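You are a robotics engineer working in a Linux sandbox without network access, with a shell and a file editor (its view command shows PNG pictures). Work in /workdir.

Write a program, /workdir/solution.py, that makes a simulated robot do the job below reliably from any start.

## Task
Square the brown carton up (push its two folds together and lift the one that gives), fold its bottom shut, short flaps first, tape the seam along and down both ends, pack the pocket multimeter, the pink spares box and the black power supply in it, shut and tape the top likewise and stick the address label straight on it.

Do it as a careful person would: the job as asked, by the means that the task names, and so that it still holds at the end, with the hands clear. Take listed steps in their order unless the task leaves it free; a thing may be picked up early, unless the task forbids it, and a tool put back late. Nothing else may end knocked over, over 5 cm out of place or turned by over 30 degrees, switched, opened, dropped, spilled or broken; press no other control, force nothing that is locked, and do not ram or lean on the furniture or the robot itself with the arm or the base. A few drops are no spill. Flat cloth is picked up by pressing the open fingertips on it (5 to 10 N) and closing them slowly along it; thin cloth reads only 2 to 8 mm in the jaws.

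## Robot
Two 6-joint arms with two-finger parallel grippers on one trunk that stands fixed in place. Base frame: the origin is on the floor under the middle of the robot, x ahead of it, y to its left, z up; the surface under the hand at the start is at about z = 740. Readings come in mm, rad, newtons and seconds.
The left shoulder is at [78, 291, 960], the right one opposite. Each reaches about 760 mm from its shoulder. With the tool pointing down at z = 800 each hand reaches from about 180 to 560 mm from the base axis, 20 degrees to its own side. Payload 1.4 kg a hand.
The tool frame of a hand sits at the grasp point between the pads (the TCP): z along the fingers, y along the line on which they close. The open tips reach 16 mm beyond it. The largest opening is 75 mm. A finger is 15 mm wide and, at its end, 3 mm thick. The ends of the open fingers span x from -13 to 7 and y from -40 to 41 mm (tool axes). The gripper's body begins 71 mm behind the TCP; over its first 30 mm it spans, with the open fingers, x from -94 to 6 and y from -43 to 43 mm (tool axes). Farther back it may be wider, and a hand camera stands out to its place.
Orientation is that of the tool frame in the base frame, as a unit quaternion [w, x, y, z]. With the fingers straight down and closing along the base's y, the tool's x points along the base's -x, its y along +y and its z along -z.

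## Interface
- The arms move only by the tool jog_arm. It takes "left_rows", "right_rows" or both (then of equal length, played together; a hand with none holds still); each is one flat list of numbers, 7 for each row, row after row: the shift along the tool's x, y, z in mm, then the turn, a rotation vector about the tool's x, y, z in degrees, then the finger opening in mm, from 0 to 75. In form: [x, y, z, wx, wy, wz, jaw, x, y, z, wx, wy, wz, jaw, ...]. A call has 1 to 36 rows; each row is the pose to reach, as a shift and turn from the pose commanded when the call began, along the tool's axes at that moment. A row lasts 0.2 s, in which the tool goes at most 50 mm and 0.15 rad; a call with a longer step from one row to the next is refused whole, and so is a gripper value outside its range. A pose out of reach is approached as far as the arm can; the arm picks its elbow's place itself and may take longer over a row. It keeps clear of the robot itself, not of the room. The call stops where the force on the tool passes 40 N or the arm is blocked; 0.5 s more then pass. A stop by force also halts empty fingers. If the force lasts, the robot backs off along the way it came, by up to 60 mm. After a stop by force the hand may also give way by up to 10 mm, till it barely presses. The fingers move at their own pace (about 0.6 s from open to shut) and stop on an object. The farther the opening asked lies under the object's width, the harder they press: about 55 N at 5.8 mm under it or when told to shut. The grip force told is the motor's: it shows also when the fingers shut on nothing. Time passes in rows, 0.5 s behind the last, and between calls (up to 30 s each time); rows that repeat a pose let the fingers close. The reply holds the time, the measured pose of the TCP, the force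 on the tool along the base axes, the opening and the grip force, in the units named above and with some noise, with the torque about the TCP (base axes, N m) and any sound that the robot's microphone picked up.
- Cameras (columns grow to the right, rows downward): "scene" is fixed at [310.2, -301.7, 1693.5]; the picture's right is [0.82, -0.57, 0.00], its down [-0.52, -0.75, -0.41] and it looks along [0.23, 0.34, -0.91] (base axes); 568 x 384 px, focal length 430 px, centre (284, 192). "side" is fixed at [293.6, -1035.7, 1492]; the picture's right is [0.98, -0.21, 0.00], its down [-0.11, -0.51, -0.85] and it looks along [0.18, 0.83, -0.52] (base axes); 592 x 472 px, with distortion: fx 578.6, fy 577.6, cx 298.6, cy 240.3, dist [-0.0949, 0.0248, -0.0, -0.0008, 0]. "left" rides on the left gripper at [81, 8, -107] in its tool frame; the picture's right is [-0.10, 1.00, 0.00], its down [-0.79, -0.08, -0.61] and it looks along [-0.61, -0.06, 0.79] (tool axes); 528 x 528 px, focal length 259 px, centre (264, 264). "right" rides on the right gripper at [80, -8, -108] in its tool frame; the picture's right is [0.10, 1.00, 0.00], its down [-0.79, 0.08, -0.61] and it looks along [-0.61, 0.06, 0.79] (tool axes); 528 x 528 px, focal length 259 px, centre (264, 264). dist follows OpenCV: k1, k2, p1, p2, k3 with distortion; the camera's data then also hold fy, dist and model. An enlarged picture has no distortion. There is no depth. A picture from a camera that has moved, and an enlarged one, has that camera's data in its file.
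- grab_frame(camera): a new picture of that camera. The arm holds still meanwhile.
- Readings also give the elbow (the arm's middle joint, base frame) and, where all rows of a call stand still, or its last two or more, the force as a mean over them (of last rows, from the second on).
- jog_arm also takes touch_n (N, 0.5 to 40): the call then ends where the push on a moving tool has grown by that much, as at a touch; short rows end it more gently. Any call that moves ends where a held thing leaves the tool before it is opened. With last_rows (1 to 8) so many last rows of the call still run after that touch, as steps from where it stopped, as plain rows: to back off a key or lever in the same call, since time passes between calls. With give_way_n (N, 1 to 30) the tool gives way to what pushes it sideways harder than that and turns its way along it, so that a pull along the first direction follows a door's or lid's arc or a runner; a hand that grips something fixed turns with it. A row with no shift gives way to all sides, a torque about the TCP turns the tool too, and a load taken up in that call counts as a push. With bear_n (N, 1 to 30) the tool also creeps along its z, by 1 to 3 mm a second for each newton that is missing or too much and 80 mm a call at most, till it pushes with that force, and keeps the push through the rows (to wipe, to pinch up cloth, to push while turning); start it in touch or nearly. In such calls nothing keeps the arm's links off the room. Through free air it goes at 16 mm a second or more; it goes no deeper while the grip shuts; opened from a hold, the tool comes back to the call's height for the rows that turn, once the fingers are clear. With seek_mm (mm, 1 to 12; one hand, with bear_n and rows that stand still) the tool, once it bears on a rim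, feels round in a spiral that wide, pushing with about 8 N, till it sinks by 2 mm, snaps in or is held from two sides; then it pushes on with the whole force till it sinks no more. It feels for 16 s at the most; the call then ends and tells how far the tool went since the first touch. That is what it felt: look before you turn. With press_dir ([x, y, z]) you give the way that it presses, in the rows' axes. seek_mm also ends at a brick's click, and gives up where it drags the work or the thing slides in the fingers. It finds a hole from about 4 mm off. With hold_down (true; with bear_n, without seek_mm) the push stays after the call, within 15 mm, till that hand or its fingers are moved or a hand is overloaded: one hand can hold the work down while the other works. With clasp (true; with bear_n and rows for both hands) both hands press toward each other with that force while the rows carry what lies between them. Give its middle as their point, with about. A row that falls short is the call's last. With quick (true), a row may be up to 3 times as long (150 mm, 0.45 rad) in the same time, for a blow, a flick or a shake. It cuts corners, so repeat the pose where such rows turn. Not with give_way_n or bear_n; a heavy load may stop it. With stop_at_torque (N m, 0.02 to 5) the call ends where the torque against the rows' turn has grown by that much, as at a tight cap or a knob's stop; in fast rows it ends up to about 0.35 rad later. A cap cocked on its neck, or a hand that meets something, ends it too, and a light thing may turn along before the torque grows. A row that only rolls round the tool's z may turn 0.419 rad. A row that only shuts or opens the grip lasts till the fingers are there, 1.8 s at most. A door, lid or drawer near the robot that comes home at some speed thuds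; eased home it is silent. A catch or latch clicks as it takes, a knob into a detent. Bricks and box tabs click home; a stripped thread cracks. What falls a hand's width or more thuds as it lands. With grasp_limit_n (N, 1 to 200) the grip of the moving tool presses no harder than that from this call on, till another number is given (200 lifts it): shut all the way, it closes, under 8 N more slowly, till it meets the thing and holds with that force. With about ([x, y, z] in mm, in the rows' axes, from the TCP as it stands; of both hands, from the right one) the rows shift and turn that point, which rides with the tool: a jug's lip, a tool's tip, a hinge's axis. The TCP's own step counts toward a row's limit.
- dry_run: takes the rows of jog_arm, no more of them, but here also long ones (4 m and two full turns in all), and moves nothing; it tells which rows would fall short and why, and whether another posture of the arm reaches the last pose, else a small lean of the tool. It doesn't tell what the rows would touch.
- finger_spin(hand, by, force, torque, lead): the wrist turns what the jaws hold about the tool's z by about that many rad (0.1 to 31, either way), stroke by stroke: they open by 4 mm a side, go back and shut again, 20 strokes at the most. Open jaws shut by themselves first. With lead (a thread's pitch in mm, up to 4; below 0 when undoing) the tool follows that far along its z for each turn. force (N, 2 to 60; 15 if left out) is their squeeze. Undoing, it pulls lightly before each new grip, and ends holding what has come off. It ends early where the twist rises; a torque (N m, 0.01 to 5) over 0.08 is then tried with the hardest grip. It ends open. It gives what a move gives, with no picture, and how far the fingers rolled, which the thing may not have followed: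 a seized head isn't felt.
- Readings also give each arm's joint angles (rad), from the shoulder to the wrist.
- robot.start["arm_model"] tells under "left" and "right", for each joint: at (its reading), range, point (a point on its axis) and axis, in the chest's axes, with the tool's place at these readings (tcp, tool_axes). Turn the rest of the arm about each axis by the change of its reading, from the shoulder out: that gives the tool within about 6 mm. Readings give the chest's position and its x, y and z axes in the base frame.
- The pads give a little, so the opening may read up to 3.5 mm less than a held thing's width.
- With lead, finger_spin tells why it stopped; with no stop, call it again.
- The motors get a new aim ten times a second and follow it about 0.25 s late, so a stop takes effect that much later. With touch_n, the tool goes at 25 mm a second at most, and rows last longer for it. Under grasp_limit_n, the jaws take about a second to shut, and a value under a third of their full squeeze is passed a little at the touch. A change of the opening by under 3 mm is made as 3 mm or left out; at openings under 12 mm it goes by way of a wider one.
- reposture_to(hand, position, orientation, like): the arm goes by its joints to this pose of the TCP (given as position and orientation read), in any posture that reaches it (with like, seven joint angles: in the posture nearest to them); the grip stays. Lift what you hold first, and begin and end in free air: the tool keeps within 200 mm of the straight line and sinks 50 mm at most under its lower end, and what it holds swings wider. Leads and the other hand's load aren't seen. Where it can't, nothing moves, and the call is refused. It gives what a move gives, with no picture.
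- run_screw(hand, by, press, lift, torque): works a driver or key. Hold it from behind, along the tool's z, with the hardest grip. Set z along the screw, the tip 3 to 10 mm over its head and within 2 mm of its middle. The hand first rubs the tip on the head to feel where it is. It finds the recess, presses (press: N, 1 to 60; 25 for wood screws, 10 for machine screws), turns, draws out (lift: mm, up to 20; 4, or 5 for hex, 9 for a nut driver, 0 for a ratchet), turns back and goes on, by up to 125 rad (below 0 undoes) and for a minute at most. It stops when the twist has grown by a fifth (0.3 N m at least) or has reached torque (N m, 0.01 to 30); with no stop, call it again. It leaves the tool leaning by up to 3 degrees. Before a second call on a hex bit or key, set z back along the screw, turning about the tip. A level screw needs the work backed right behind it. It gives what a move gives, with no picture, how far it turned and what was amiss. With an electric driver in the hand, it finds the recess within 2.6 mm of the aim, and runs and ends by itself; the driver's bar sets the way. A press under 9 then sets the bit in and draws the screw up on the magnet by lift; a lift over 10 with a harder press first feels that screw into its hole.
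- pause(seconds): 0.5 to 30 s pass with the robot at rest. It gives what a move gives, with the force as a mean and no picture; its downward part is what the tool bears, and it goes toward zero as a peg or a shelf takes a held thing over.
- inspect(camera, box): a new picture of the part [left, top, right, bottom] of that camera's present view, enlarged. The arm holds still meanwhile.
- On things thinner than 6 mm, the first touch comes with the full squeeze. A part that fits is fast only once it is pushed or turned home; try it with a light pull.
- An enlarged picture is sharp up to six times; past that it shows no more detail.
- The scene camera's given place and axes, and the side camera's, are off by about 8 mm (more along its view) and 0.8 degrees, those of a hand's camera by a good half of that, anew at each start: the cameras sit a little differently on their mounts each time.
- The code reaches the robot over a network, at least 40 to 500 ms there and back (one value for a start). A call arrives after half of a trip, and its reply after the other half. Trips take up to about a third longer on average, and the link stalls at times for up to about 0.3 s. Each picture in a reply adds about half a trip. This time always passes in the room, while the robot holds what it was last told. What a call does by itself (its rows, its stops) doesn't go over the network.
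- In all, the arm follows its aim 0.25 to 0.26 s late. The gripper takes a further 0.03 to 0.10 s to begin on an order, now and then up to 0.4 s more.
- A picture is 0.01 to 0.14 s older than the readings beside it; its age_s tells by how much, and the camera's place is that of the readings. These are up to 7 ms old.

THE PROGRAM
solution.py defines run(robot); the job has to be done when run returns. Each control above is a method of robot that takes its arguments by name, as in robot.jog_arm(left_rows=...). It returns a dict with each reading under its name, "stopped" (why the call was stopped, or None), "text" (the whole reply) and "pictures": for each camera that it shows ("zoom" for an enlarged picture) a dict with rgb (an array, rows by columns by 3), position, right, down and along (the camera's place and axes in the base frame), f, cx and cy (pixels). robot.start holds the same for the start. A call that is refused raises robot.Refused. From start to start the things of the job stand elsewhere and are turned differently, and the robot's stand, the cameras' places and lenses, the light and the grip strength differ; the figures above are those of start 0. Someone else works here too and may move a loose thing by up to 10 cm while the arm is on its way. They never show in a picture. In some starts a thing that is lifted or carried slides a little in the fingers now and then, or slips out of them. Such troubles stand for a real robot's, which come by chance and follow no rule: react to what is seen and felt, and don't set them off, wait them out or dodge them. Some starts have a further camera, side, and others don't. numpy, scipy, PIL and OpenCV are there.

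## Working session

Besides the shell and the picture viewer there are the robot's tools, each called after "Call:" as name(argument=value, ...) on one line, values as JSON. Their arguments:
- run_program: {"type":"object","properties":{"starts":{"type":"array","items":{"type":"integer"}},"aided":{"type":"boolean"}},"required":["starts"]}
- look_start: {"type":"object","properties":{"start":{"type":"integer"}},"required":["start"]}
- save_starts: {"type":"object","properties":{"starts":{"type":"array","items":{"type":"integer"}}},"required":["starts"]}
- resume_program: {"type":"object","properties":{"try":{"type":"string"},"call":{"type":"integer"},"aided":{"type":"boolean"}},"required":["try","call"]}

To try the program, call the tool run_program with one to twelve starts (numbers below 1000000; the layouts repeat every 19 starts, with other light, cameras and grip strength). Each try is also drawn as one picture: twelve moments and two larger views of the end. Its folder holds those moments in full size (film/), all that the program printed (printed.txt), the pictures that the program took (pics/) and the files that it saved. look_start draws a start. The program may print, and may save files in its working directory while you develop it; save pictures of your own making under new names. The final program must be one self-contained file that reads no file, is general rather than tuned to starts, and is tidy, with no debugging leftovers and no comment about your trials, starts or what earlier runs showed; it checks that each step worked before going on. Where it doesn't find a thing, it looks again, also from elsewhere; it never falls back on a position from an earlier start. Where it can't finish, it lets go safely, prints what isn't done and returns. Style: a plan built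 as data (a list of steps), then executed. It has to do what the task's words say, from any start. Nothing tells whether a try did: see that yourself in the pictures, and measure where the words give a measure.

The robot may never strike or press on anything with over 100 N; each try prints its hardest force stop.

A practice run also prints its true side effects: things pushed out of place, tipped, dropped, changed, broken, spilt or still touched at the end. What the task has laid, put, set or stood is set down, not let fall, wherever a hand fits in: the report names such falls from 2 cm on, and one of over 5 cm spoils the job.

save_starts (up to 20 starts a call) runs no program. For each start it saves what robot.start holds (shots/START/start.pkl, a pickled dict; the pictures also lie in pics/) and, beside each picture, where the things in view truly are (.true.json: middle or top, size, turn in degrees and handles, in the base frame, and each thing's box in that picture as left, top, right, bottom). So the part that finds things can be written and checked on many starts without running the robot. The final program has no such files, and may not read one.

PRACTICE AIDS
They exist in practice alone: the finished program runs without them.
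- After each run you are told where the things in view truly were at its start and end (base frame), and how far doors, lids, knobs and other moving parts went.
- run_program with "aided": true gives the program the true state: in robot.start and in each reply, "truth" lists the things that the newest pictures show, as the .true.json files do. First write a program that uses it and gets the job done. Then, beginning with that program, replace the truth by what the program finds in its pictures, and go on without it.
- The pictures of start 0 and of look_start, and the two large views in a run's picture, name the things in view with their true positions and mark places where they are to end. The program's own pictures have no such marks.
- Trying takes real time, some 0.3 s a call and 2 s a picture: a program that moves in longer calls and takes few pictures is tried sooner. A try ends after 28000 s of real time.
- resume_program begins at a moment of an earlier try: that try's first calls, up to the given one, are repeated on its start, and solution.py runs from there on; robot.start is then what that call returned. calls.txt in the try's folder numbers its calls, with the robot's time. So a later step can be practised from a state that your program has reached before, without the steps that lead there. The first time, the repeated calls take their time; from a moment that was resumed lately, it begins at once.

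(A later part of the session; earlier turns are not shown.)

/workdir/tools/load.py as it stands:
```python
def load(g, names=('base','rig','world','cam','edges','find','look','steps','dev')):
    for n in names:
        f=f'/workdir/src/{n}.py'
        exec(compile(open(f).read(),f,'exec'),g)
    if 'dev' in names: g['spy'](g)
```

```bash
cd /workdir; cat src/edges.py src/find.py src/look.py
```

```text
COLOURS = {"yellow": ((0.0, -0.65, 0.05), (0.12, 0.35, 0.45)), "pink": ((0.13, 0.31, 0.15), (0.1, 0.12, 0.4)),
           "black": ((-0.15, 0.27, -0.75), (0.12, 0.17, 0.4)), "white": ((-0.21, 0.29, 0.5), (0.12, 0.14, 0.3)),
           "orange": ((0.17, -0.4, -0.05), (0.12, 0.22, 0.4)), "blue": ((-0.52, 0.62, -0.2), (0.22, 0.22, 0.45)),
           "wood": ((0.0, 0.0, 0.0), (0.06, 0.12, 0.45))}
PIXEL = 2.0


class Outline:
    """What a thing looks like: points on the edges of boxes and on further lines, and points of known colour."""

    def __init__(self, boxes=(), lines=(), step=14.0, **colours):
        lines = list(lines)
        for box in boxes:
            for axis in np.nonzero(box.half > 4)[0]:
                for corner in itertools.product(*[(1,) if k == axis else (-1, 1) for k in range(3)]):
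                    lines.append(box.pose @ (box.half * corner * [(1, 1, 1), 1 - 2 * np.eye(3)[axis]]))
        counts = [max(1, int(norm(b - a) / step + 0.371)) for a, b in lines]
        self.boxes, self.colours = list(boxes), {name: np.array(points, float) for name, points in colours.items()}
        self.points = np.vstack([a + np.outer((np.arange(n) + 0.5) / n, b - a) for (a, b), n in zip(lines, counts)])
        self.ways = np.repeat([unit(b - a) for a, b in lines], counts, axis=0)

    def at(self, place):
        moved = copy.copy(self)
        moved.points, moved.ways = place @ self.points, self.ways @ place.R.T
        moved.boxes = [b.at(place) for b in self.boxes]
        moved.colours = {name: place @ points for name, points in self.colours.items()}
        return moved


def loop(points):
    points = np.array(points, float)
    return list(zip(points, np.roll(points, 1, axis=0)))


def circle(centre, radius, n):
    return [centre + heading(360 * k / n) * radius for k in range(n)]


def rectangle(x, y, z):
    return [(x / 2, y / 2, z), (-x / 2, y / 2, z), (-x / 2, -y / 2, z), (x / 2, -y / 2, z)]


def border(x, y, z):
    return [a + (b - a) * f for a, b in loop(rectangle(x, y, z)) for f in (0, 0.25, 0.5, 0.75)]


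def in_sight(points, eye, boxes):
    """Which of the points no box hides from the eye."""
    seen = np.ones(len(points), bool)
    for box in boxes:
        start, half = box.pose.inv() @ eye, np.maximum(box.half - 0.3, 0.01)
        along = (points - eye) @ box.pose.R + 1e-9
        a, b = (-half - start) / along, (half - start) / along
        seen &= np.minimum(a, b).max(1) > np.minimum(np.maximum(a, b).min(1), 1)
    return seen


def edge_map(shade, free):
    """How clear an edge runs through each pixel (0 to about 1), as a vector at twice the angle of its normal."""
    gx, gy = (cv2.Sobel(shade, -1, *d) / 8 for d in ((1, 0), (0, 1)))
    xx, xy, yy = (np.mean(a * b, -1) for a, b in ((gx, gx), (gx, gy), (gy, gy)))
    grain = 5 * np.median((xx + yy)[free > 0]) + 0.008 ** 2
    return np.dstack([xx - yy, 2 * xy]) * (0.7 / grain / (1 + (xx + yy) / grain) ** 0.9 * free)[..., None].astype(np.float32)


def doubled(normal):
    return np.stack([normal[..., 0] ** 2 - normal[..., 1] ** 2, 2 * normal[..., 0] * normal[..., 1]], -1)


def likeness(shade, colour):
    """How well (0 to 1) shades, measured against the table top, go with a colour."""
    red, green, blue = np.moveaxis(shade, -1, 0)
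    middle, spread = np.float32(COLOURS[colour])
    return np.exp(-np.sum(((np.stack([red - green, blue - green, green], -1) - middle) / spread) ** 2, -1) ** 2 / 4)


def plan(views, low, size, z, colours=(), edges=False):
    """Maps of colours and edges on a level grid (rows along y); near and steep views count most."""
    x, y = np.meshgrid(*(low[k] + PIXEL * np.arange(size[k]) for k in (0, 1)))
    grid, maps, total = np.dstack([x, y, np.full(x.shape, z)]), {}, 1e-3
    for view in views:
        uv = view.project(grid)
        free = view.pick(uv, view.free)
        if free.sum() > 50:
            shade, height = view.sample(uv, view.shade), view.pose.p[2] - z
            weight = np.float32(free * (300 * height ** 2 / np.sum((grid - view.pose.p) ** 2, -1) ** 1.5) ** 2)
            found = {colour: likeness(shade, colour)[..., None] for colour in colours}
            if edges:
                sharp = edge_map(shade, free)
                found["edges"] = 2 * (cv2.GaussianBlur(sharp, (0, 0), 1) - cv2.GaussianBlur(sharp, (0, 0), 5))
            maps = {name: maps.get(name, 0) + m * weight[..., None] for name, m in found.items()}
            total = total + weight[..., None]
    return {name: m / total for name, m in maps.items()}


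def search(views, outline, place, reach, turn, count=3):
    """The likeliest places of a thing on the table, within reach (mm) and turn (degrees) of place."""
    there = outline.at(place)
    seen = np.mean([in_sight(there.points, v.pose.p, there.boxes) for v in views], axis=0) > 0.4
    seen = np.nonzero(seen & (np.abs(there.ways[:, 2]) < 0.1))[0]
    seen = seen[::1 + len(seen) // 160]
    marks = [("edges", p, w, 1 / len(seen)) for p, w in zip(outline.points[seen], outline.ways[seen])]
    marks += [(name, p, None, 1 / len(ps) / len(outline.colours)) for name, ps in outline.colours.items() for p in ps]
    radius = max(norm(p[:2]) for _, p, _, _ in marks)
    rim, size = int(radius / PIXEL) + 2, np.broadcast_to(np.int32(np.array(reach) * 2 / PIXEL + 1), 2)
    low, storey = place.p[:2] - np.array(reach), lambda p: 5 * round(p[2] / 5)
    maps = {}
    for z in {storey(p) for _, p, _, _ in marks}:
        names = {name for name, p, _, _ in marks if storey(p) == z}
        maps[z] = plan(views, low - rim * PIXEL, size + 2 * rim, TABLE + z, names - {"edges"}, "edges" in names)
    found = []
    for yaw in bearing(place.R[:, 0]) + np.linspace(-turn, turn, 1 + 2 * math.ceil(turn * radius / 380)):
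        R, score = rot(UP, yaw), np.zeros(size[::-1], np.float32)
        for name, p, way, weight in marks:
            if name in maps[storey(p)]:
                i, j = np.rint((R @ p)[:2] / PIXEL).astype(int) + rim
                part = maps[storey(p)][name][j:j + size[1], i:i + size[0]]
                for k, factor in enumerate([1] if way is None else -doubled(R @ way)):
                    score += part[..., k] * np.float32(weight * factor)
        j, i = np.unravel_index(score.argmax(), score.shape)
        found.append((score[j, i], level((*low + PIXEL * vec(i, j), TABLE), yaw)))
    best = []
    for _, spot in sorted(found, key=lambda f: -f[0]):
        if all(max(np.divide(spot.gap(b), (10, 8))) > 1 for b in best):
            best.append(spot)
    return best[:count]


def refine(views, shape, x, spread, others=(), widths=(4, 3, 2, 2, 1.5, 1.2)):
    """Draw the outline shape(x) onto the nearest edges in the views; returns x and how well it is known."""
    x, first, spread = np.array(x, float), np.array(x, float), np.array(spread, float)
    for width in widths:
        outline, offsets, rows = shape(x), np.linspace(-2.5, 2.5, 31) * width, [np.zeros((0, len(x) + 1))]
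        moves = np.array([shape(x + step * 0.01).points - outline.points for step in np.diag(spread)])
        for view in views:
            k = view.shows(outline.points, [*outline.boxes, *others])
            if k.any():
                uv, normal, strength = view.edges_near(outline.points[k], outline.ways[k], offsets)
                weight = np.maximum(strength, 0) ** 2 * np.exp(-0.5 * (offsets / width) ** 2) + 1e-9
                near = weight * (np.abs(offsets - offsets[weight.argmax(1), None]) < 1.3)
                slopes = np.sum((view.project(outline.points[k] + moves[:, k]) - uv) * normal, -1).T / 0.01
                rows.append(np.column_stack([slopes, near @ offsets / near.sum(1)]) * np.sqrt(weight.max(1))[:, None] / width)
        J, r = np.vstack(rows)[:, :-1], np.vstack(rows)[:, -1]
        doubt = np.linalg.inv(J.T @ J + np.eye(len(x)))
        x += spread * (doubt @ (J.T @ r - (x - first) / spread))
    return x, spread * np.sqrt(np.diag(doubt))


def clearness(views, outline, others=()):
    """How well (0 to about 1) the views bear out the outline's edges, and the least of its colours."""
    edges, colours = [np.zeros(10)], {name: [np.zeros(1)] for name in outline.colours}
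    for view in views:
        k = view.shows(outline.points, [*outline.boxes, *others])
        if k.any():
            strength = view.edges_near(outline.points[k], outline.ways[k], vec(-0.8, 0, 0.8, -7, -5, 5, 7))[2]
            edges.append(strength[:, :3].max(1) - np.maximum(strength[:, 3:].mean(1), 0))
        for name, points in outline.colours.items():
            shade = view.sample(view.project(points)[None], view.shade)[0]
            colours[name].append(likeness(shade, name)[view.shows(points, others)])
    return np.mean(np.concatenate(edges)), min([np.mean(np.concatenate(c)) for c in colours.values()], default=1.0)
LOOKS = {
    FLAT: Outline(flat_carton(ORIGIN), wood=np.add(border(330, 210, 10), (75, 0, 0))),
    "pocket multimeter": Outline([brick(101, 50, 22)], step=7, yellow=border(100, 50, 22), black=border(50, 30, 22)),
    "pink spares box": Outline([brick(90, 50, 28)], step=7, pink=border(84, 45, 28)),
    "black power supply": Outline([brick(78, 43, 28.5)], step=7, black=border(68, 34, 28.5), wood=border(100, 66, 28.5)),
    LABEL: Outline(lines=loop(rectangle(77, 116, LABEL_HEIGHT)), step=7, white=border(68, 106, LABEL_HEIGHT),
                   black=[(x, y, LABEL_HEIGHT) for x in (-50, 50) for y in range(-20, 80, 15)]),
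    GUN: Outline([block(ORIGIN, (-186, -62), (-36, -15), (17, 43))], step=9,
                 lines=loop(circle(UP * 55, 37, 24)) + loop(circle(UP * 55, 53.7, 32)) + loop(circle(vec(103, -61, 57), 12, 10)),
                 orange=circle(UP * 55, 45, 10), blue=circle(UP * 55, 26, 6) + [(x, -25, 45) for x in range(-175, -70, 15)]),
    LEAFLET: Outline(lines=loop([SHEET @ (x, 0, z) for x, z in ((-210, 0), (210, 0), (210, 300), (-210, 300))]),
                     white=[(x, 8, 10) for x in range(-200, 201, 25)],
                     wood=[(x, -14, 0) for x in range(-200, 201, 50)] + [(x, 8, 10) for x in (-230, -220, 220, 230)] * 2)}
ZONES = {**dict.fromkeys([*ITEMS, LABEL], (470, 80, 300, 300)),
         FLAT: (420, -150, 240, 280), GUN: (480, -480, 260, 280), LEAFLET: (700, -200, 220, 320)}


class Sighting:
    """Where a thing seems to be, how clear its edges and its colours are there, and how loosely the edges fix it."""

    def __init__(self, found, edges, colours, doubt):
        self.found, self.edges, self.colours, self.doubt = found, edges, colours, max(doubt[:3])
        self.merit = edges + colours - self.doubt / 5
        self.sure = edges > 0.27 and colours > 0.3 and self.doubt < 1.2


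def best_views(views, outline, count=8):
    middle = outline.points.mean(0)
    return sorted(views, key=lambda v: -v.shows(outline.points, ()).mean() / norm(v.pose.p - middle))[:count]


def locate(views, outline, place, reach, turn, others=()):
    """Search and fit a rigid thing."""
    sightings = []
    for spot in [place] + search(views, outline, place, reach, turn):
        near, put = best_views(views, outline.at(spot)), lambda x: spot @ level((x[0], x[1], 0), x[2])
        x, doubt = refine(near, lambda x: outline.at(put(x)), (0, 0, 0), (6, 6, 4), others)
        sightings.append(Sighting(put(x), *clearness(near, outline.at(put(x)), others), doubt))
    return max(sightings, key=lambda s: s.merit)


def locate_carton(views, box, reach, turn, others=()):
    """Search and fit the opened carton, with its skew and the angles of its upper flaps."""
    stance, sightings = box.place.inv() @ box.pose, []
    for spot in [box.place] + search(views, Outline(box.moved(stance).boxes()), box.place, reach, turn, 2):
        def put(x):
            place = spot @ level((x[0], x[1], 0), x[2])
            return Carton(place if box.stands else lying(place, box.rim, x[3]).pose, box.rim, x[3], **dict(zip(box.folded, x[4:])))

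        shape = lambda x: Outline(put(x).boxes(), step=10)
        spread = [6, 6, 3, 3] + [6 if angle > 15 else 2 for angle in box.folded.values()]
        x, _ = refine(views, shape, [0, 0, 0, box.skew, *box.folded.values()], spread, others, (7, 5, 4, 3))
        x[4:] = [flap_angle(views, put(x), name, others) if angle > 15 else angle for name, angle in zip(box.folded, x[4:])]
        x, doubt = refine(views, shape, x, spread, others, (2.5, 2, 1.5, 1.2))
        sightings.append(Sighting(put(x), *clearness(views, shape(x), others), doubt))
    return max(sightings, key=lambda s: s.merit)


def flap_angle(views, box, name, others=()):
    """The angle at which the edges of a flap show best."""
    others = [*others, *(b for k, b in enumerate(box.boxes()) if np.any(b.pose.p != box.leaf(name).pose.p))]
    merit = lambda angle: clearness(views, Outline([box.leaf(name, angle)], step=8), others)[0] - abs(angle - box.folded[name]) / 400
    return max(np.arange(0.0, 130.0, 2.5), key=merit)


def table_edge(views):
    """How far ahead the table begins."""
    wooden = np.median(plan(views, vec(130, -400), (200, 300), TABLE, ["wood"])["wood"][..., 0], axis=0) > 0.4
    return 130 + PIXEL * np.argmax(np.cumsum(0.5 - np.append(False, wooden)))
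EYE = Pose((81, 0, -107), rot((0, -1, 0), 20))
SURVEY = {"left": [(300, 200), (480, 240), (620, 150), (340, 0), (560, 20), (420, -150), (640, -130)],
          "right": [(430, -590), (600, -520), (300, -330), (640, -300), (400, -130), (640, -100), (500, 60)]}
UNKNOWN = [block(ORIGIN, (150, 1100), (-900, 900), (TABLE, TABLE + 90)),
           block(ORIGIN, (615, 1100), (-900, 900), (TABLE, TABLE + 280))]


def viewpoints(hand, target, distance, dice, slant=(0, 50), count=10):
    """Free poses from which the hand's camera looks at a target, from all round."""
    poses = []
    for _ in range(600):
        lean = dice.uniform(*slant)
        sight = heading(dice.uniform(0, 360)) * sin(lean) - UP * cos(lean)
        eye = Pose(target - sight * distance * dice.uniform(0.8, 1.2), frame(sight, x=heading(dice.uniform(0, 360)) + UP * 0.3))
        pose = eye @ EYE.inv() @ hand.tool
        if hand.reach(pose) > 0.25 and hand.room(pose, 75) > 25:
            poses.append(pose)
            if len(poses) == count:
                break
    return poses


def survey_poses(hand, dice):
    """Poses that show all of the hand's side of the table, with the joints as differently bent as can be, in a short round."""
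    chosen = [hand.goal]
    for x, y in SURVEY[hand.side] * 2:
        bent = np.array([hand.joints(p) for p in chosen])
        novelty = lambda pose: np.min(np.linalg.norm((bent - hand.joints(pose)) * vec(1.3, 1, 1, 1, 1, 0.5), axis=1))
        chosen += sorted(viewpoints(hand, vec(x, y, TABLE), 380, dice, count=6), key=novelty)[-1:]
    route = [chosen.pop(0)]
    while chosen:
        chosen.sort(key=lambda pose: norm((hand.joints(pose) - hand.joints(route[-1])) * SWEEP))
        route.append(chosen.pop(0))
    return route[1:]


class Job:
    """The robot, and what is known about the things on the table."""

    def __init__(self, rig):
        self.rig, self.left, self.right = rig, rig.left, rig.right
        self.places, self.box, self.dice = {}, None, np.random.default_rng(1)
        self.edge = self.work = self.kept_free = self.gun_home = None

    def know(self, name, place):
        self.places[name], self.rig.world[name] = place, [b.at(place) for b in BODIES[name]]

    def know_carton(self, box):
        self.box, self.rig.world["carton"] = box, box.boxes()
        self.rig.world.pop(FLAT, None)

    def hold(self, hand, name, grip):
        """The hand has a thing in its fingers; grip is the TCP in the thing's axes."""
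        self.rig.world.pop(name, None)
        hand.held, hand.carried = name, carried_along(grip.inv(), HOLDS[name].balls)
        hand.use(grip.inv() @ HOLDS[name].point, HOLDS[name].load)

    def check_held(self, hand):
        if hand.width < HOLDS[hand.held].width - 10:
            raise Trouble(f"the {hand.held} has slipped out of the fingers")

    def see_held(self, hand):
        """Find how the thing lies in the fingers now."""
        view = self.snapshot(hand.side, bare=True)
        self.check_held(hand)

    def snapshot(self, side, bare=False):
        rig, hand = self.rig, self.rig.hands[side]
        picture = rig.robot.grab_frame(camera=side)["pictures"][side]
        balls = np.vstack([arm_balls(h.side, h.pose @ h.tool.inv(), h.width, None if bare else h.carried) for h in rig.hands.values()])
        return View(picture, side, hand.read, hand.pose @ hand.tool.inv(), hand.flaws.slip, balls)

    def step_back(self, side, target, distance, slant=(15, 50)):
        """Bring a hand's camera to a near-by place from which the other arm does not hide the target."""
        hand, other = self.rig.hands[side], self.right if side == "left" else self.left

        def cost(pose):
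            sight = string_of_balls(target, (pose @ hand.tool.inv() @ EYE).p, 40)
            return norm((hand.joints(pose) - hand.joints(hand.goal)) * SWEEP) - 8 * min(apart(sight, other.balls()), 30)

        poses = viewpoints(hand, target, distance, self.dice, slant)
        if poses:
            self.rig.travel(side, min(poses, key=cost))

    def glances(self, target, distance, sides, afresh):
        """Views of a target and how widely to search them: from where the hands are, then from farther and farther off."""
        if not afresh:
            yield [self.snapshot(side) for side in sides], 120, 30
        for factor, reach, turn in ((1, 120, 30), (1.1, 160, 60), (1.3, 260, 180)):
            for side in sides:
                self.step_back(side, target, distance * factor)
            yield [self.snapshot(side) for side in sides], reach, turn

    def see(self, name, *sides, afresh=False):
        """Find a thing anew; returns how far it is from where it was thought to be."""
        old, others = self.places[name], self.rig.things(name, "table")
        for views, reach, turn in self.glances(self.rig.world[name][0].pose.p, 380 if name == FLAT else 300, sides, afresh):
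            sighting = locate(views, LOOKS[name], old, reach, turn, others)
            if sighting.sure:
                self.know(name, sighting.found)
                return norm(np.multiply(old.gap(sighting.found), (1, 2)))
        raise Trouble(f"the {name} is not to be seen")

    def see_carton(self, *sides, afresh=False, or_else=()):
        """Find the opened carton anew, as it is thought to be or else in one of the other given ways."""
        old, others = self.box, self.rig.things("carton", "table")
        for views, reach, turn in self.glances(old.place.p + UP * 110, 370, sides, afresh):
            sighting = max((locate_carton(views, box, reach, min(turn, 90), others) for box in (old, *or_else)), key=lambda s: s.merit)
            if sighting.sure:
                self.know_carton(sighting.found)
                return norm(np.multiply(old.pose.gap(self.box.pose), (1, 2)))
        raise Trouble("the carton is not to be seen")

    def approach(self, keys_for, see):
        """Bring the hands to the first of some keys, look again from there, and follow if the thing has moved."""
        moved = math.inf
        for _ in range(5):
            keys = keys_for()
            sides = [side for side in SIDES if side in keys[0]]
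            for side in sides:
                self.rig.travel(side, keys[0][side], keys[0].get(side + "_jaw", 0))
            if moved < 10:
                return keys
            moved = see(*sides)
        raise Trouble("the thing does not stay in its place")


def survey(job):
    """Look the table over from many sides, learn from that how the arms differ from their readings, and find the things."""
    rig, views = job.rig, []
    rig.world["unknown"] = UNKNOWN
    park(job, *SIDES)
    for side in SIDES:
        for pose in survey_poses(rig.hands[side], job.dice):
            rig.travel(side, pose, 75)
            views.append(job.snapshot(side))
        park(job, side)
    flaws = calibrate(views)

    def find(name):
        for view in views:
            view.pose = view.place(flaws[view.side])
        x, y, *reach = ZONES[name]
        sighting = locate(views, LOOKS[name], level((x, y, TABLE), -90), reach, 90 if name in (*ITEMS, LEAFLET) else 180)
        if not sighting.sure:
            raise Trouble(f"the {name} is not to be seen")
        return sighting.found

    flat = find(FLAT)
    shape = lambda x: LOOKS[FLAT].at(flat @ level(x[:3], x[3]))
    (_, _, rise, _), _ = refine(best_views(views, shape(np.zeros(4)), 16), shape, np.zeros(4), (5, 5, 5, 1))
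    for side, hand in rig.hands.items():
        flaws[side].base = flaws[side].base - UP * rise
        hand.flaws = flaws[side]
        hand.goal = hand.pose
    for name in LOOKS:
        job.know(name, find(name))
    job.edge, job.gun_home = table_edge(views), job.places[GUN]
    del rig.world["unknown"]
```

```bash
cd /workdir; sed -n 1,290p src/steps.py
```

```text
def pointing(p, toward, lean):
    """Fingers that lean from straight down toward a level direction, with the camera behind them."""
    return Pose(p, frame(toward * sin(lean) - UP * cos(lean), x=-toward * cos(lean) - UP * sin(lean)))


def outward(side, p):
    return unit((p - shoulder(side)) * vec(1, 1, 0))


def upright_as_can_be(hand, p, rise=100):
    poses = [pointing(p, outward(hand.side, p), lean) for lean in range(0, 70, 5)]
    return next((g for g in poses if min(hand.reach(g), hand.reach(g + UP * rise)) > 0.35), poses[-1])


def slack(key):
    """The same key without any push."""
    return {k: v * 0 if k.endswith("_push") else v for k, v in key.items()}


def park(job, *sides):
    for side in sides:
        place = vec(300, 380 if side == "left" else -480, 1010)
        job.rig.travel(side, upright_as_can_be(job.rig.hands[side], place, 0))


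def raised(key, height):
    return {side: key[side] + UP * height for side in SIDES if side in key}


def fence(x, y, z, radius):
    return np.vstack([string_of_balls(a, b, radius, 22) for a, b in loop(rectangle(x, y, z))])


def fold_tips(place):
    """The closed fingertips of both hands, on the table beside the two folds of the flat carton."""
    return {"left": place @ Pose((-123, 0, 0), frame((sin(35), 0, -cos(35)), x=(0, -1, 0)) @ rot((0, 1, 0), -20)),
            "right": place @ Pose((274, -5, 0), frame((-sin(20), 0, -cos(20)), x=(0, -1, 0)) @ rot((0, 1, 0), -12))}


FLAT_RIM = fence(370, 248, 8, 2) + (75, 0, 0, 0)
FLAT_ROOM = np.vstack([FLAT_RIM] + [carried_along(tip @ TIP.inv(), hand_balls(side, 0)) for side, tip in fold_tips(ORIGIN).items()])
WORK_ROOM = np.vstack([fence(LONG, WIDE + 25, 20, 35), string_of_balls((-250, -10, 75), (220, -10, 75), 60)])
LYING = level((0, 15, 0), -25)


def flat_place(job, *but):
    """Where the flat carton is handy to both arms, with room for the hands at its folds and a free way there."""
    now, others = job.places[FLAT], job.rig.things(FLAT, "table", *but)
    spots = [level((x, y, TABLE), yaw) for x in range(int(max(340, job.edge + 75)), 500, 15)
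             for y in range(-260, -60, 12) for yaw in range(-110, -60, 10)]

    def merit(spot):
        tips = fold_tips(spot)
        reach = min(job.left.reach(tips["left"] + spot.R @ vec(85, 0, 173)), *(job.right.reach(tips["right"] + UP * h) for h in (0, 90)))
        handy = -abs(spot.p[0] - 400) / 12 - abs(spot.p[1] + 140) / 20 - abs(bearing(spot.R[:, 0]) + 85) / 6
        return min(clearance(carried_along(spot, FLAT_ROOM), others), 20) + 100 * min(reach, 0.3) + handy + 4 * (spot is now)

    at_first = min(clearance(carried_along(now, FLAT_RIM), others), 8)
    free = lambda spot: all(clearance(carried_along(now.toward(spot, k / 5), FLAT_RIM), others) > at_first - 6 for k in range(1, 5))
    return next(filter(free, sorted(spots + [now], key=merit, reverse=True)))


def share_out_table(job):
    """Choose where the carton is to be worked on, askew, so that both hands get at its ends, and what has to stay free for that."""
    fixed = job.rig.things(*ITEMS, FLAT, GUN, "table")
    spots = [level((x, y, TABLE), -50) for x in range(int(max(370, job.edge + 110)), 520, 10) for y in range(-260, -100, 10)]
    job.work = max(spots, key=lambda s: min(clearance(carried_along(s, WORK_ROOM), fixed), 10) - norm(s.p[:2] - (410, -165)) / 6)
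    now, flat = job.places[FLAT], flat_place(job, *ITEMS)
    job.kept_free = np.vstack([carried_along(job.work, WORK_ROOM), carried_along(job.work @ LYING, fence(LONG, 2 * FLAP + HIGH, 20, 20)),
                               carried_along(flat, FLAT_ROOM + (0, 0, 0, 15)), carried_along(now.toward(flat, 0.5), FLAT_RIM)])


def grip_room(hand, name, tcp):
    """How comfortably (1: just enough) the hand gets to this grip on a thing and up from it."""
    poses = [p @ hand.tool for p in (tcp, tcp + UP * 80)]
    room = min(hand.reach(p) for p in poses) / 0.15
    return room if room < 1 else min([room] + [hand.room(p, HOLDS[name].opening, but=(name, "table"), alone=True) / 8 for p in poses])


def pick_up(job, hand, name, grip):
    rig, side, hold = job.rig, hand.side, HOLDS[name]

    def keys():
        tcp = job.places[name] @ grip
        if grip_room(hand, name, tcp) < 0.5:
            raise Trouble(f"the {name} has been moved")
        return [{side: tcp + UP * h, side + "_jaw": hold.opening, "speed": v} for h, v in ((80, 100), (25, 100), (0, 50))]

    park(job, "right" if side == "left" else "left")
    hand.use(ORIGIN)
    rig.move(*job.approach(keys, functools.partial(job.see, name))[1:])
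    rig.grip(side, 0, grasp_limit_n=hold.force)
    note("took", name, hand.width)
    if abs(hand.width - hold.width) > 8:
        raise Trouble(f"the {name} is not in the fingers")
    job.hold(hand, name, grip)
    rig.move({side: hand.goal + UP * 70}, speed=90)
    job.see_held(hand)


def release(job, hand, opening):
    """Open the fingers where they are; the thing stays behind."""
    place = hand.pose @ HOLDS[hand.held].point.inv()
    hand.held = hand.carried = None
    hand.use(ORIGIN)
    job.rig.go({hand.side: hand.goal}, {hand.side + "_jaw": opening, "rows": 4}, rest=0)
    return place


def put_down(job, hand, place):
    rig, name = job.rig, hand.held
    rest = place @ HOLDS[name].point
    rig.travel(hand.side, rest + UP * 70)
    job.see_held(hand)
    rig.move({hand.side: rest + UP * 15}, {hand.side: rest, "speed": 35}, speed=100)
    release(job, hand, HOLDS[name].opening)
    rig.move({hand.side: hand.goal + UP * 80}, speed=100)
    hand.use(TIP)
    job.know(name, place)
    job.see(name, hand.side)


def shift(job, name, ways, spots):
    """Move a thing to the first of some places that one of the ways (hand, grip) to take it allows."""
    others = job.rig.things(name, "table")
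    spots = list(itertools.islice((s for s in spots if clearance(carried_along(s, HOLDS[name].balls), others) > 20), 80))
    for hand, grip in ways:
        if grip_room(hand, name, job.places[name] @ grip) > 1:
            for spot in spots:
                if grip_room(hand, name, spot @ grip) > 1.5:
                    pick_up(job, hand, name, grip)
                    return put_down(job, hand, spot)
    raise Trouble(f"the {name} is out of reach")


def spots_near(job, name, ys, yaws):
    """Places on the table, the nearest to where a thing is first."""
    now = job.places[name]
    spots = [level((x, y, TABLE), yaw) for x in range(int(job.edge) + 60, 600, 25) for y in range(*ys, 25) for yaw in yaws]
    return sorted(spots, key=lambda s: norm(s.p - now.p) + abs(wrap(bearing(s.R[:, 0]) - bearing(now.R[:, 0]))) / 2)


def aside(job, name, place):
    return clearance(job.kept_free, [b.at(place) for b in BODIES[name]])


def item_grip(name, lean, along=0, tilt=0, turn=0):
    """The TCP in an item's axes, with the fingertips just clear of the table."""
    height = 6 + 16 * cos(lean) + 8 * sin(abs(lean)) + (ITEMS[name][1] / 2 + 10) * sin(abs(tilt))
    return level((0, 0, 0), turn) @ Pose((along, 0, height), rot((1, 0, 0), tilt) @ frame((sin(lean), 0, -cos(lean)), x=(-1, 0, 0)))


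def shift_item(job, name, good):
    ways = [(hand, item_grip(name, lean, 0, tilt, turn)) for tilt in (0, 8, -8, 16, -16, 24, -24) for lean in (0, 15, -15, 30, -30, 45, -45)
            for turn in (0, 180) for hand in (job.left, job.right)]
    shift(job, name, ways, filter(good, spots_near(job, name, (-400, 300), range(0, 360, 20))))


def make_room(job):
    """Move the items aside that lie in the way of the work."""
    for name in sorted(ITEMS, key=lambda name: job.places[name].p[0]):
        if aside(job, name, job.places[name]) < 0:
            shift_item(job, name, lambda spot: aside(job, name, spot) > 15)


def handle_grip(lean=10, camera=1):
    """The TCP in the gun's axes; for taping, the camera is on the side of its nose."""
    return Pose(HANDLE, frame((sin(lean), 0, -cos(lean)), x=(camera, 0, 0)))


def shift_gun(job, spots):
    shift(job, GUN, [(job.right, handle_grip(lean, -1)) for lean in (10, 20, 30, 40)], spots)


def lay_gun_ready(job):
    """Turn the gun so that the right hand can take it the way it has to for taping."""
    ready = lambda spot, margin: grip_room(job.right, GUN, spot @ handle_grip()) > 1 + margin / 20 and aside(job, GUN, spot) > margin
    if not ready(job.places[GUN], 0):
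        shift_gun(job, (s for s in spots_near(job, GUN, (-640, -350), range(0, 100, 10)) if ready(s, 15)))


def return_gun(job):
    if max(np.divide(job.places[GUN].gap(job.gun_home), (20, 12))) > 1:
        near = [job.gun_home @ level((x, y, 0), 0) for x, y in ((0, 0), (-15, 0), (0, -15), (0, 15), (-30, 0))]
        shift_gun(job, near)


def slide_flat_carton(job):
    rig = job.rig

    def tips(place):
        return {hand.side: upright_as_can_be(hand, place @ vec(x, 0, 10)) for hand, x in ((job.left, -55), (job.right, 190))}

    if flat_place(job) is job.places[FLAT]:
        return
    _, on = job.approach(lambda: [raised(tips(job.places[FLAT]), 110), tips(job.places[FLAT])], functools.partial(job.see, FLAT))
    start, end = job.places[FLAT], flat_place(job)
    rig.move(raised(on, 15), {**raised(on, -5), "speed": 40}, speed=120)
    for part in (0, 0.5, 1, 1):
        key = tips(start.toward(end, part))
        key = {s: Pose((*key[s].p[:2], rig.hands[s].pose.p[2]), key[s].R) for s in SIDES}
        rig.move({**key, "left_push": -UP * 4, "right_push": -UP * 4}, speed=60, rest=1)
        for hand in rig.hands.values() if part else ():
            hand.trim(UP)
    note("drag")
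    rig.let_go(*SIDES)
    rig.move(raised(key, 110), speed=120)
    job.know(FLAT, end)
    job.see(FLAT, *SIDES)


def square_up(job):
    """Push the two folds together, lift the right one as it gives, and bend on so far that the carton springs back square."""
    rig, left, right = job.rig, job.left, job.right
    _, tips = job.approach(lambda: [raised(fold_tips(job.places[FLAT]), h) for h in (90, 0)], functools.partial(job.see, FLAT))
    place = job.places[FLAT]
    u = place.R[:, 0]
    rig.move(raised(tips, 20), {**raised(tips, -4), "speed": 30}, speed=120)
    note("table", left.pose.p[2], right.pose.p[2])
    tips = {s: Pose((*tips[s].p[:2], rig.hands[s].pose.p[2]), tips[s].R) for s in SIDES}
    rig.move({"left": tips["left"], "left_push": -UP * 3, "right": tips["right"] + UP * 13}, {"right": tips["right"] + UP * 9.5}, speed=30)
    right.trim()
    rig.move({"right": right.goal - u * 32}, speed=30)
    rig.move({**{h.side: Pose(h.pose.p, h.goal.R) for h in (left, right)}, "right_push": -u * 6, "left_push": u * 5 - UP * 3})
    note("between", norm(right.pose.p - left.pose.p), right.pose.p[2] - left.pose.p[2])
    first = {s: Pose(rig.hands[s].pose.p, tips[s].R) for s in SIDES}

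    def key(opened, rocked, force):
        """The carton is opened so far, and rocked up by so much about its lower right corner."""
        a = first["left"] + (u * (1 - cos(rocked)) + UP * sin(rocked)) * LONG
        b = first["right"] + (u * (cos(opened - rocked) - cos(2)) + UP * (sin(opened - rocked) - sin(2))) * WIDE
        push = unit(b.p - a.p) * force
        return {"left": a, "right": b, "left_push": push - UP * 3 * (opened < 40), "right_push": -push}

    rig.move(key(2, 0, 10), speed=70)
    span = norm(right.pose.p - left.pose.p)
    for force in (11, 14, 17, 20):
        rig.move(key(30, 0, force), speed=60, rest=3)
        note("open", force)
        gave = norm(right.pose.p - left.pose.p) < span - 7
        if gave:
            rig.move(key(50, 0, 13), key(65, 0, 10), key(80, 0, 8), key(95, 10, 8), key(110, 25, 8), key(125, 40, 8), key(137, 52, 8), speed=70)
            rig.pause(25)
            note("far")
            rig.move(key(125, 37, 6), key(110, 20, 3), key(95, 5, 1), key(90, 0, 0), speed=70)
            break
    rig.let_go(*SIDES)
    rig.move({"left": left.goal - u * 8 + UP * 40, "right": right.goal + u * 30 + UP * 15}, speed=80)
    if not gave:
        raise Trouble("the fold did not give")
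    job.know_carton(lying(place, ON_FLAPS))
    job.see_carton(*SIDES, afresh=True)
    if abs(job.box.skew) > 15:
        raise Trouble("the carton is not square")


def stand_up(job):
    """Pinch the upper long flap of the lying carton and swing the carton onto its lower end, at the work place."""
    rig, hand = job.rig, job.left
    pinch = Pose((-20, CARD / 2, 56), frame((sin(45), 0, -cos(45)), x=(-cos(45), 0, -sin(45))))
    back = Pose((0, 0, -70))

    def keys():
        box = job.box
        flat = box.flap("far") @ pinch
        ways = [(flat.turned(-box.u, tilt), flat.turned(-box.u, tilt, box.pose @ vec(0, -WIDE / 2, 0))) for tilt in (15, 20, 25, 30, 35)]
        entry, tipped = next((w for w in ways if hand.room(w[0] @ back, 45, alone=True) > 15 and hand.reach(w[0]) > 0.3), ways[-1])
        return [{"left": entry @ back, "left_jaw": 45}, {"left": entry}, {"left": tipped, "left_jaw": 0}]

    park(job, "right")
    hand.use(ORIGIN)
    _, entry, tipped = job.approach(keys, job.see_carton)
    rig.move(entry, speed=80)
    rig.move(tipped, speed=50, rest=5, grasp_limit_n=20)
    note("pinch", hand.width)
    box = job.box
    start, end = box.flap("far"), Carton(job.work, box.rim).flap("far")
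    middle = start.toward(end, 0.53)
    middle.p[2] = TABLE + math.hypot(box.rim, WIDE) + 14
    del rig.world["carton"]
    rig.move({"left": middle @ pinch}, {"left": end.turned(end.R[:, 0], 15) @ pinch + UP * 45}, {"left": end @ pinch + UP * 15}, speed=80, turn=25)
    rig.move({"left": end @ pinch - UP * 2}, speed=30)
    note("down", hand.width)
    rig.move({"left": end @ pinch}, {"left_jaw": 30, "rows": 3}, {"left": end @ pinch @ Pose((0, 0, -80))}, speed=80)
    hand.use(TIP)
    job.know_carton(Carton(job.work, box.rim, box.skew))
    job.see_carton(*SIDES, afresh=True)


def flap_keys(job, flaps, stages, force, lean, shift):
```

```bash
cd /workdir; sed -n 290,520p src/steps.py; cat solution.py; cat tools/fake.py
```

```text
def flap_keys(job, flaps, stages, force, lean, shift):
    """Keys by which each hand's closed fingertips follow its flap from outside; a stage is the two flaps' angles,
    and shift takes the left tips from their flap's middle, and the right ones the other way."""
    keys, box = [], Carton(job.box.pose, job.box.rim, **job.box.folded)
    for stage, gap in [((0, 0), 45), ((0, 0), 12)] + [(stage, 3) for stage in stages]:
        key, angles = {}, {name: max(angle, box.folded[name]) for name, angle in zip(flaps, stage)}
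        for side, s, name in zip(SIDES, (1, -1), flaps):
            face = box.flap(name, angles[name])
            want = pointing(face @ vec(0, CARD + gap, 56) + box.pose.R @ shift * s, box.u * s, min(lean, 168 - angles[name]))
            key[side] = job.rig.hands[side].ease(want, 0, near=keys[-1][side] if keys else None, carton=box.bent(**angles).boxes())
            key[side + "_push"] = -face.R[:, 1] * force * min(1, (angles[name] - box.folded[name]) / 28)
        keys.append(key)
    return keys


def fold(job, keys, name):
    """Follow two flaps; give up if they do not yield."""
    for part in (keys[1:4], keys[4:6], keys[6:8], keys[8:]):
        job.rig.move(*part, speed=65, rest=1)
        note("fold")
        if part[-1] is not keys[-1] and max(norm(job.left.miss), norm(job.right.miss)) > 16:
            raise Trouble(f"the {name} flaps are caught")


def fold_short_flaps(job, deepest):
    """Both at once, along the carton's longer diagonal to bring it square, and far past flat, as they spring back."""
    rig = job.rig
    stages = [(angle, angle) for angle in (10, 25, 45, 65, 85, 105, 120, 135, deepest)]
    keys = job.approach(lambda: flap_keys(job, SIDES, stages, 4.0, 33, vec(0, -1.4 * job.box.skew, 0)), job.see_carton)
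    fold(job, keys, "short")
    rig.pause(12)
    rig.move(*[slack(k) for k in keys[-2:4:-1]], speed=100)
    job.know_carton(Carton(job.box.pose, job.box.rim, left=0.6 * deepest, right=0.6 * deepest))
    job.see_carton(*SIDES, afresh=True)
    if min(job.box.folded["left"], job.box.folded["right"]) < 70:
        raise Trouble("a short flap still stands up")


def tuck_far_flap(job):
    """The long flaps would catch on short ones that stand proud: keep those down, and bend the far flap over them."""
    rig = job.rig
    pinch = Pose((-78, CARD / 2, 45), frame((sin(65), 0, -cos(65)), x=(-cos(65), 0, -sin(65))))
    back = Pose((0, 0, -70))

    def keys():
        tips, jaws = pointing(job.box.at(0, -34, -9), job.box.t, 22), job.box.flap("far") @ pinch
        return [{"left": jaws @ back, "left_jaw": 30, "right": tips + UP * 110, "right_jaw": 75},
                {"left": jaws, "right": tips + UP * 35}, {"right": tips, "speed": 40}]

    above, beside, down = job.approach(keys, job.see_carton)
    bent = lambda angle: job.box.flap("far", angle) @ pinch
    rig.move(beside, down, {"left_jaw": 0, "rows": 5}, speed=80, grasp_limit_n=25)
    note("held", job.left.width)
    rig.move(*[{"left": bent(angle), "left_push": -UP * 3} for angle in (20, 40, 62)], turn=20, rest=15)
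    note("tucked")
    rig.move({"left": bent(35), "left_push": UP * 0}, {"left_jaw": 22, "rows": 3}, {"left": bent(35) @ back, "right": above["right"]}, speed=90)
    job.know_carton(job.box.bent(far=30, left=89, right=89))
    job.see_carton(*SIDES, afresh=True)
    if job.box.folded["far"] < 12:
        raise Trouble("the far flap did not bend")


def fold_long_flaps(job):
    """The far one first; the left hand then bears on it and holds the carton against the right."""
    rig = job.rig
    stages = ((46, 10), (60, 15), (76, 15), (90, 15), (90, 28), (90, 45), (90, 65), (90, 80), (90, 92))
    keys = job.approach(lambda: flap_keys(job, ("far", "near"), stages, 7.2, 48, vec(-20, 0, 0)), job.see_carton)
    for key, down in zip(keys[2:], (3, 6, 7, 12, 12, 12, 12, 12, 10)):
        key["left_push"] = -key["right_push"] * (1, 1, 0) - UP * down
    fold(job, keys, "long")
    rig.pause(10)
    rig.move(*[{"left": a["left"], "right": b["right"], "left_push": UP * 0, "right_push": UP * 0} for a, b in zip(keys[4:1:-1], keys[9:6:-1])],
             raised({"left": keys[2]["left"], "right": keys[7]["right"]}, 25), speed=80)
    job.know_carton(job.box.bent(near=52, far=52))
    job.see_carton(*SIDES, afresh=True)
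    if min(job.box.folded["near"], job.box.folded["far"]) < 40:
        raise Trouble("a long flap still stands up")


def hold_flaps(job):
    """Press both long flaps flat with the left hand's open fingers, near the left end."""
    def key(angle, gap, force):
        box = job.box
        _, y, z = box.pose.inv() @ (box.flap("far", angle) @ vec(0, CARD + gap, 56))
        return {"left": pointing(box.pose @ vec(-70, 0, z), box.u, 45), "left_jaw": 2 * y - 3, "left_push": -UP * force}

    job.approach(lambda: [{**key(44, 8, 0), **raised(key(44, 8, 0), 40)}], job.see_carton)
    job.rig.move(key(44, 8, 0), key(52, 2, 0), key(64, 2, 6), key(80, 2, 12), key(90, 2, 15), speed=40)
    job.know_carton(job.box.bent(near=90, far=90))


def hold_aside(job):
    """Take the left hand off the seam and let it steady the carton from the far side."""
    rig, box = job.rig, job.box
    fingers = unit(box.u * 0.58 - box.t - UP)
    hold = Pose(box.at(-75, 55, CARD), rot(fingers, -45) @ frame(fingers, x=-box.u))
    rig.move({"left": job.left.goal + UP * 8, "left_push": UP * 0}, {"left": job.left.goal + UP * 35 - box.u * 15}, speed=60)
    rig.travel("left", hold + UP * 35, 0)
    rig.move({"left": hold - UP * 3}, {"left_push": -UP * 19}, speed=50)


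def roller_at(box, x, z, tilt):
    """The roller's pose in the plane of the seam; at tilt 0 the gun's nose points down, at more toward the carton's left."""
    return Pose(box.at(x, 0, z), frame(-box.t, x=-UP * cos(tilt) - box.u * sin(tilt)))


def tape(job):
    """One strip: up the right end, along the seam and down the left end."""
    rig, gun = job.rig, job.right
    wall, top, leg = LONG / 2 + CARD + 12, CARD + 12, -54

    def key(x, z, tilt, push=(0, 0)):
        return {"right": roller_at(job.box, x, z, tilt), "right_push": job.box.u * push[0] + UP * push[1]}

    def roll(*keys):
        rig.move(*keys, speed=40, rest=1)
        x, y, z = job.box.pose.inv() @ gun.pose.p - UP * job.box.rim
        note("tape", vec(x, y, z))
        return x, z

    lay_gun_ready(job)
    pick_up(job, gun, GUN, handle_grip())
    rig.travel("right", roller_at(job.box, wall + 50, 20, 12))
    hold_flaps(job)
    job.see_held(gun)
    roll(key(wall + 30, leg, 12), key(wall + 8, leg, 12))
    roll(key(wall - 4, leg, 12), key(wall - 4, leg, 12, (-5, 0)))
    on_wall, _ = roll(key(wall - 4, -14, 12, (-5, 0)))
    for z in range(-6, 40, 5):
        if roll(key(wall - 4, z, 12, (-5, 0)))[0] < on_wall - 14:
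            break
    roll(key(100, top, 8, (-3, -8)))
    roll(key(55, top, -5, (-2.5, -9)), key(15, top, -10, (-2.5, -9)))
    hold_aside(job)
    _, on_top = roll(key(-45, top, -28, (-2, -9)), key(-90, top, -50, (-1.5, -7)))
    for x in range(-98, -190, -7):
        if roll(key(x, top, -58, (-1.5, -7)))[1] < on_top - 10:
            break
    roll(key(2 - wall, -8, -58), key(2 - wall, -8, -58, (6.5, 0)))
    roll(key(2 - wall, leg, -58, (6.5, 0)))
    roll(key(-wall - 15, leg - 2, -50), key(-wall - 30, leg - 4, -30), key(-wall - 80, leg - 4, -20))
    rig.move({"right": gun.goal + UP * 110}, speed=120)
    rig.move({"left": job.left.goal + UP * 10, "left_push": UP * 0}, {"left": job.left.goal @ Pose((0, 0, -60))}, speed=80)
    put_down(job, gun, job.places[GUN])
    job.see_carton(*SIDES, afresh=True)
    if min(job.box.folded["near"], job.box.folded["far"]) < 78:
        raise Trouble("the tape does not hold")


CLASP = vec(0, -30, 82)


def clasp_keys(job, stages):
    """Keys for the closed fingertips of both hands at the carton's end walls; a stage is (carton, gap, force)."""
    keys = []
    for box, gap, force in stages:
        key = {}
        for side, s in zip(SIDES, (1, -1)):
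            want = pointing(box.pose @ CLASP - box.u * s * (LONG / 2 + CARD + max(gap, 2)), box.u * s, 66)
            want = job.rig.hands[side].ease(want, 0, near=keys[-1][side] if keys else None, carton=box.boxes())
            key[side], key[side + "_push"] = want - box.u * s * min(gap - 2, 0), box.u * s * force
        keys.append(key)
    return keys


def lay_down(job):
    """Clasp the carton by its ends and roll it over its far edge onto its side."""
    rig, end = job.rig, lying(job.work @ LYING, ON_BOTTOM)
    job.approach(lambda: clasp_keys(job, [(job.box, 40, 0)]), job.see_carton)
    box, pivot = job.box, vec(0, WIDE / 2 + CARD, 0)
    first, last = box.pose @ CLASP, end.pose @ Pose((0, 0, ON_BOTTOM + FLAP), rot((1, 0, 0), 180)) @ CLASP

    def rolled(angle, rise):
        R = rot(UP, bearing(box.u) + wrap(bearing(end.u) - bearing(box.u)) * angle / 90) @ rot((-1, 0, 0), angle)
        ahead = unit(cross(UP, R[:, 0])) * 35 * np.interp(angle, (0, 35, 68, 90), (0, -1, 1, 0))
        point = (first + (last - first) * angle / 90 + ahead) * vec(1, 1, 0) + UP * (TABLE + (R @ (CLASP - pivot))[2] + rise)
        return box.moved(Pose(point - R @ CLASP, R))

    keys = clasp_keys(job, [(box, 15, 0), (box, -4, 0), (box, -4, 7)] + [(rolled(a, 0), -4, 7) for a in (18, 35, 52, 68, 80, 90)]
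                      + [(rolled(90, -3), -4, 7), (rolled(90, -3), 0, 0), (rolled(90, 0), 30, 0)])
    rig.move(*keys[:3], speed=40)
    note("clasp")
    for part in (keys[3:5], keys[5:9], keys[9:]):
        rig.move(*part, speed=60, turn=20)
        note("roll")
    job.know_carton(end)
    job.see_carton(*SIDES, afresh=True)


SLOTS = {"pocket multimeter": dict(x=-10, row=1, lean=-8, along=0),
         "pink spares box": dict(x=54, row=-1, lean=32, along=0),
         "black power supply": dict(x=-32, row=-1, lean=-16, along=20)}


def packing_grip(job, name, place):
    grips = [item_grip(name, SLOTS[name]["lean"], SLOTS[name]["along"], turn=turn) for turn in (0, 180)]
    return max(((grip_room(job.right, name, place @ g), g) for g in grips), key=lambda g: g[0])


def pack(job, name):
    """The right hand lays an item on the carton's floor; if need be, the item is first brought to where that hand gets at it."""
    rig, hand, slot = job.rig, job.right, SLOTS[name]
    if packing_grip(job, name, job.places[name])[0] < 1:
        shift_item(job, name, lambda spot: packing_grip(job, name, spot)[0] > 1.8)
    grip = packing_grip(job, name, job.places[name])[1]
    pick_up(job, hand, name, grip)
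    turn = level((0, 0, 0), 0 if grip.R[0, 0] < 0 else 180)
    first, row = math.copysign(16, slot["lean"]), slot["row"] * (WIDE / 2 - ITEMS[name][1] / 2 - 10)

    def key(x, y, z, tilt):
        return {"right": job.box.pose @ Pose((slot["x"] + x - slot["along"], y, 2 * CARD + z), rot((1, 0, 0), tilt)) @ turn}

    job.approach(lambda: [key(first, 0, 200, 10)], job.see_carton)
    job.see_held(hand)
    way = [key(first, 0, 190, 10), key(first, 0, 70, 4), key(-first / 4, 0, 62, 4), key(0, 0, 42, 0), key(0, row, 40, 14 * slot["row"])]
    for k in way:
        rig.move(k, speed=70)
        note("in")
    rig.move(key(0, row, 6, 14 * slot["row"]), speed=40)
    note("down", hand.width)
    job.check_held(hand)
    back = hand.tool.inv()
    release(job, hand, ITEMS[name][1] + 8)
    rig.move(*[{"right": k["right"] @ back} for k in way[::-1]], speed=90)
    note("out")
    hand.use(TIP)
    del job.places[name]
import sys; sys.path.insert(0,'/workdir/tools')
from load import load; load(globals())
M,P,S=ITEMS
STEPS=[('survey','survey'),('share','share_out_table'),('gun','lay_gun_ready'),('room','make_room'),('slid','slide_flat_carton'),('square','square_up'),('stood','stand_up'),('short','fold_short_flaps',143),('tuck','tuck_far_flap'),('long','fold_long_flaps'),
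('tape','tape'),('laid','lay_down'),('up','stand_up'),('pm','pack',M),('pp','pack',P),('ps','pack',S),('short2','fold_short_flaps',143),('tuck2','tuck_far_flap'),('long2','fold_long_flaps'),('tape2','tape'),('back','return_gun')]
def run(robot):
    play(begin(robot),STEPS)
# dry run of solution.py on an ideal robot with ideal eyes: catches slips, unreachable rows and near misses
import sys,os,runpy,pickle,shutil,json,glob,time,traceback
import numpy as np
D=f'/tmp/fake{os.getpid()}'; os.makedirs(D); os.chdir(D)
g=runpy.run_path('/workdir/solution.py'); G=g['run'].__globals__; Pose=G['Pose']
EDGES=[300,154,310,180,150,194,150,300,290,150,230,156,335,320,296,345,220,290,196]
class Fake:
    class Refused(Exception): pass
    def __init__(s,n):
        s.start=pickle.load(open(f'/workdir/shots/{n}/start.pkl','rb')); s.now=dict(s.start); s.worst={}; s.t=0
    def out(s): return {**s.now,'stopped':None,'text':'','truth':[],'pictures':{**s.start['pictures'],'zoom':s.start['pictures']['scene']}}
    def jog_arm(s,**k):
        job=G['JOB'][0]; rig=job.rig; s.now={**rig.now}; f=sys._getframe(); where=[]
        while f:
            if f.f_code.co_filename.endswith('steps.py'): where.append(f'{f.f_code.co_name}:{f.f_lineno}')
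            f=f.f_back
        B={}
        for side in ('left','right'):
            if side+'_rows' in k:
                h=rig.hands[side]; R=np.reshape(k[side+'_rows'],(-1,7)); P=[h.aim@Pose(r[:3],G['from_rotvec'](np.radians(r[3:6]))) for r in R]
                room=[G['joints_for'](side,p.p,p.R) for p in P]; i=int(np.argmin([r[1] for r in room]))
                if room[i][1]<0.05: s.bad(where,side[0]+' reach',round(room[i][1],2),np.degrees(room[i][0]).round().astype(int))
                B[side]=[G['arm_balls'](side,h.flaws.true(p),r[6],h.carried) for p,r in zip(P,R)]
                for n,b in rig.world.items():
                    if n not in('carton',G['FLAT'],'table',*getattr(job,'touch',())):
                        c=min(G['clearance'](x,b) for x in B[side][::2]+B[side][-1:])
                        if c<3 and not (n in G['ITEMS'] or n in(G['GUN'],G['LABEL'])) or c<3 and b[0].distance(h.goal.p)>(130 if n==G['GUN'] else 45): s.bad(where,side[0]+' hits '+n,round(c),min(((G['clearance'](y[None],b),tuple(y.round().astype(int).tolist())) for x in B[side][::2]+B[side][-1:] for y in x[np.argsort(np.min([q.distance(x[:,:3]) for q in b],0)-x[:,3])[:1]]))[1])
                p=h.goal@h.tool.inv(); q=h.flaws.joints(p)[0]; p=G['pose_for'](side,q-G['PLAY']*(G['own_weight'](side,q)-h.strain(q,h.push)))
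                s.now[side+'_position']=p.p.tolist(); s.now[side+'_orientation']=G['to_quat'](p.R); s.now[side+'_grip_width']=R[-1,6] if R[-1,6] else next((G['HOLDS'][n].width for n,q in job.places.items() if n in G['HOLDS'] and (h.held==n or n in rig.world and min(b.distance((h.goal@h.tool.inv()).p) for b in rig.world[n])<12)),3)
        n=len(R); s.t+=n*.2+.8
        c=min(G['apart'](*[B[x][i] if x in B else rig.hands[x].balls() for x in('left','right')]) for i in range(0,n,2))
        if c<3: s.bad(where,'arms',round(c))
        return s.out()
    def bad(s,where,what,v,*more):
        k=(where[0] if where else '',what)
        if k not in s.worst or v<s.worst[k][0]: s.worst[k]=(v,*more)
    def __getattr__(s,name):
        def f(**k): s.now={**G['JOB'][0].rig.now}; s.t+=k.get('seconds',0); return s.out()
        return f
def seen(self,name,*sides,afresh=False,**k):
    for side in sides if afresh else (): self.step_back(side,self.rig.world[name][0].pose.p,300)
    return 0
def seen_carton(self,*sides,afresh=False,**k):
    for side in sides if afresh else (): self.step_back(side,self.box.place.p+(0,0,110),370)
    return 0
G['Job'].see,G['Job'].see_carton,G['Job'].see_held=seen,seen_carton,lambda *a:None
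ALL=pickle.load(open('/workdir/tools/layouts.pkl','rb'))
for n in ([int(a) for a in sys.argv[1:]] or range(19)):
    def survey(job):
        for k,p in G['unpk'](ALL[n]).items(): job.know(G['FLAT'] if k=='carton' else k,p)
        job.edge,job.gun_home=EDGES[n],job.places[G['GUN']]; G['park'](job,'left','right')
    G['survey']=survey; G['begin']=(lambda b:lambda robot,*a:b(robot))(G['begin']); F=Fake(n); t=time.time(); msg=[]; G['L']=lambda *a:msg.append(a); G['START']=0
    if 'FAKE_HOOK' in G: G['FAKE_HOOK'](G)
    try: g['run'](F)
    except Exception: traceback.print_exc(limit=-4)
    w=G['JOB'][0].work
    print(n,f'{F.t:.0f}s cpu{time.time()-t:.0f}',w and w.p[:2],''.join(a[0][0] for a in msg if a[0]=='pick'),*[m for m in msg if m[0] in('TROUBLE','SAY')],*[f'\n     {k[0]} {k[1]} {" ".join(map(str,v))}' for k,v in F.worst.items()])
shutil.rmtree(D)
```

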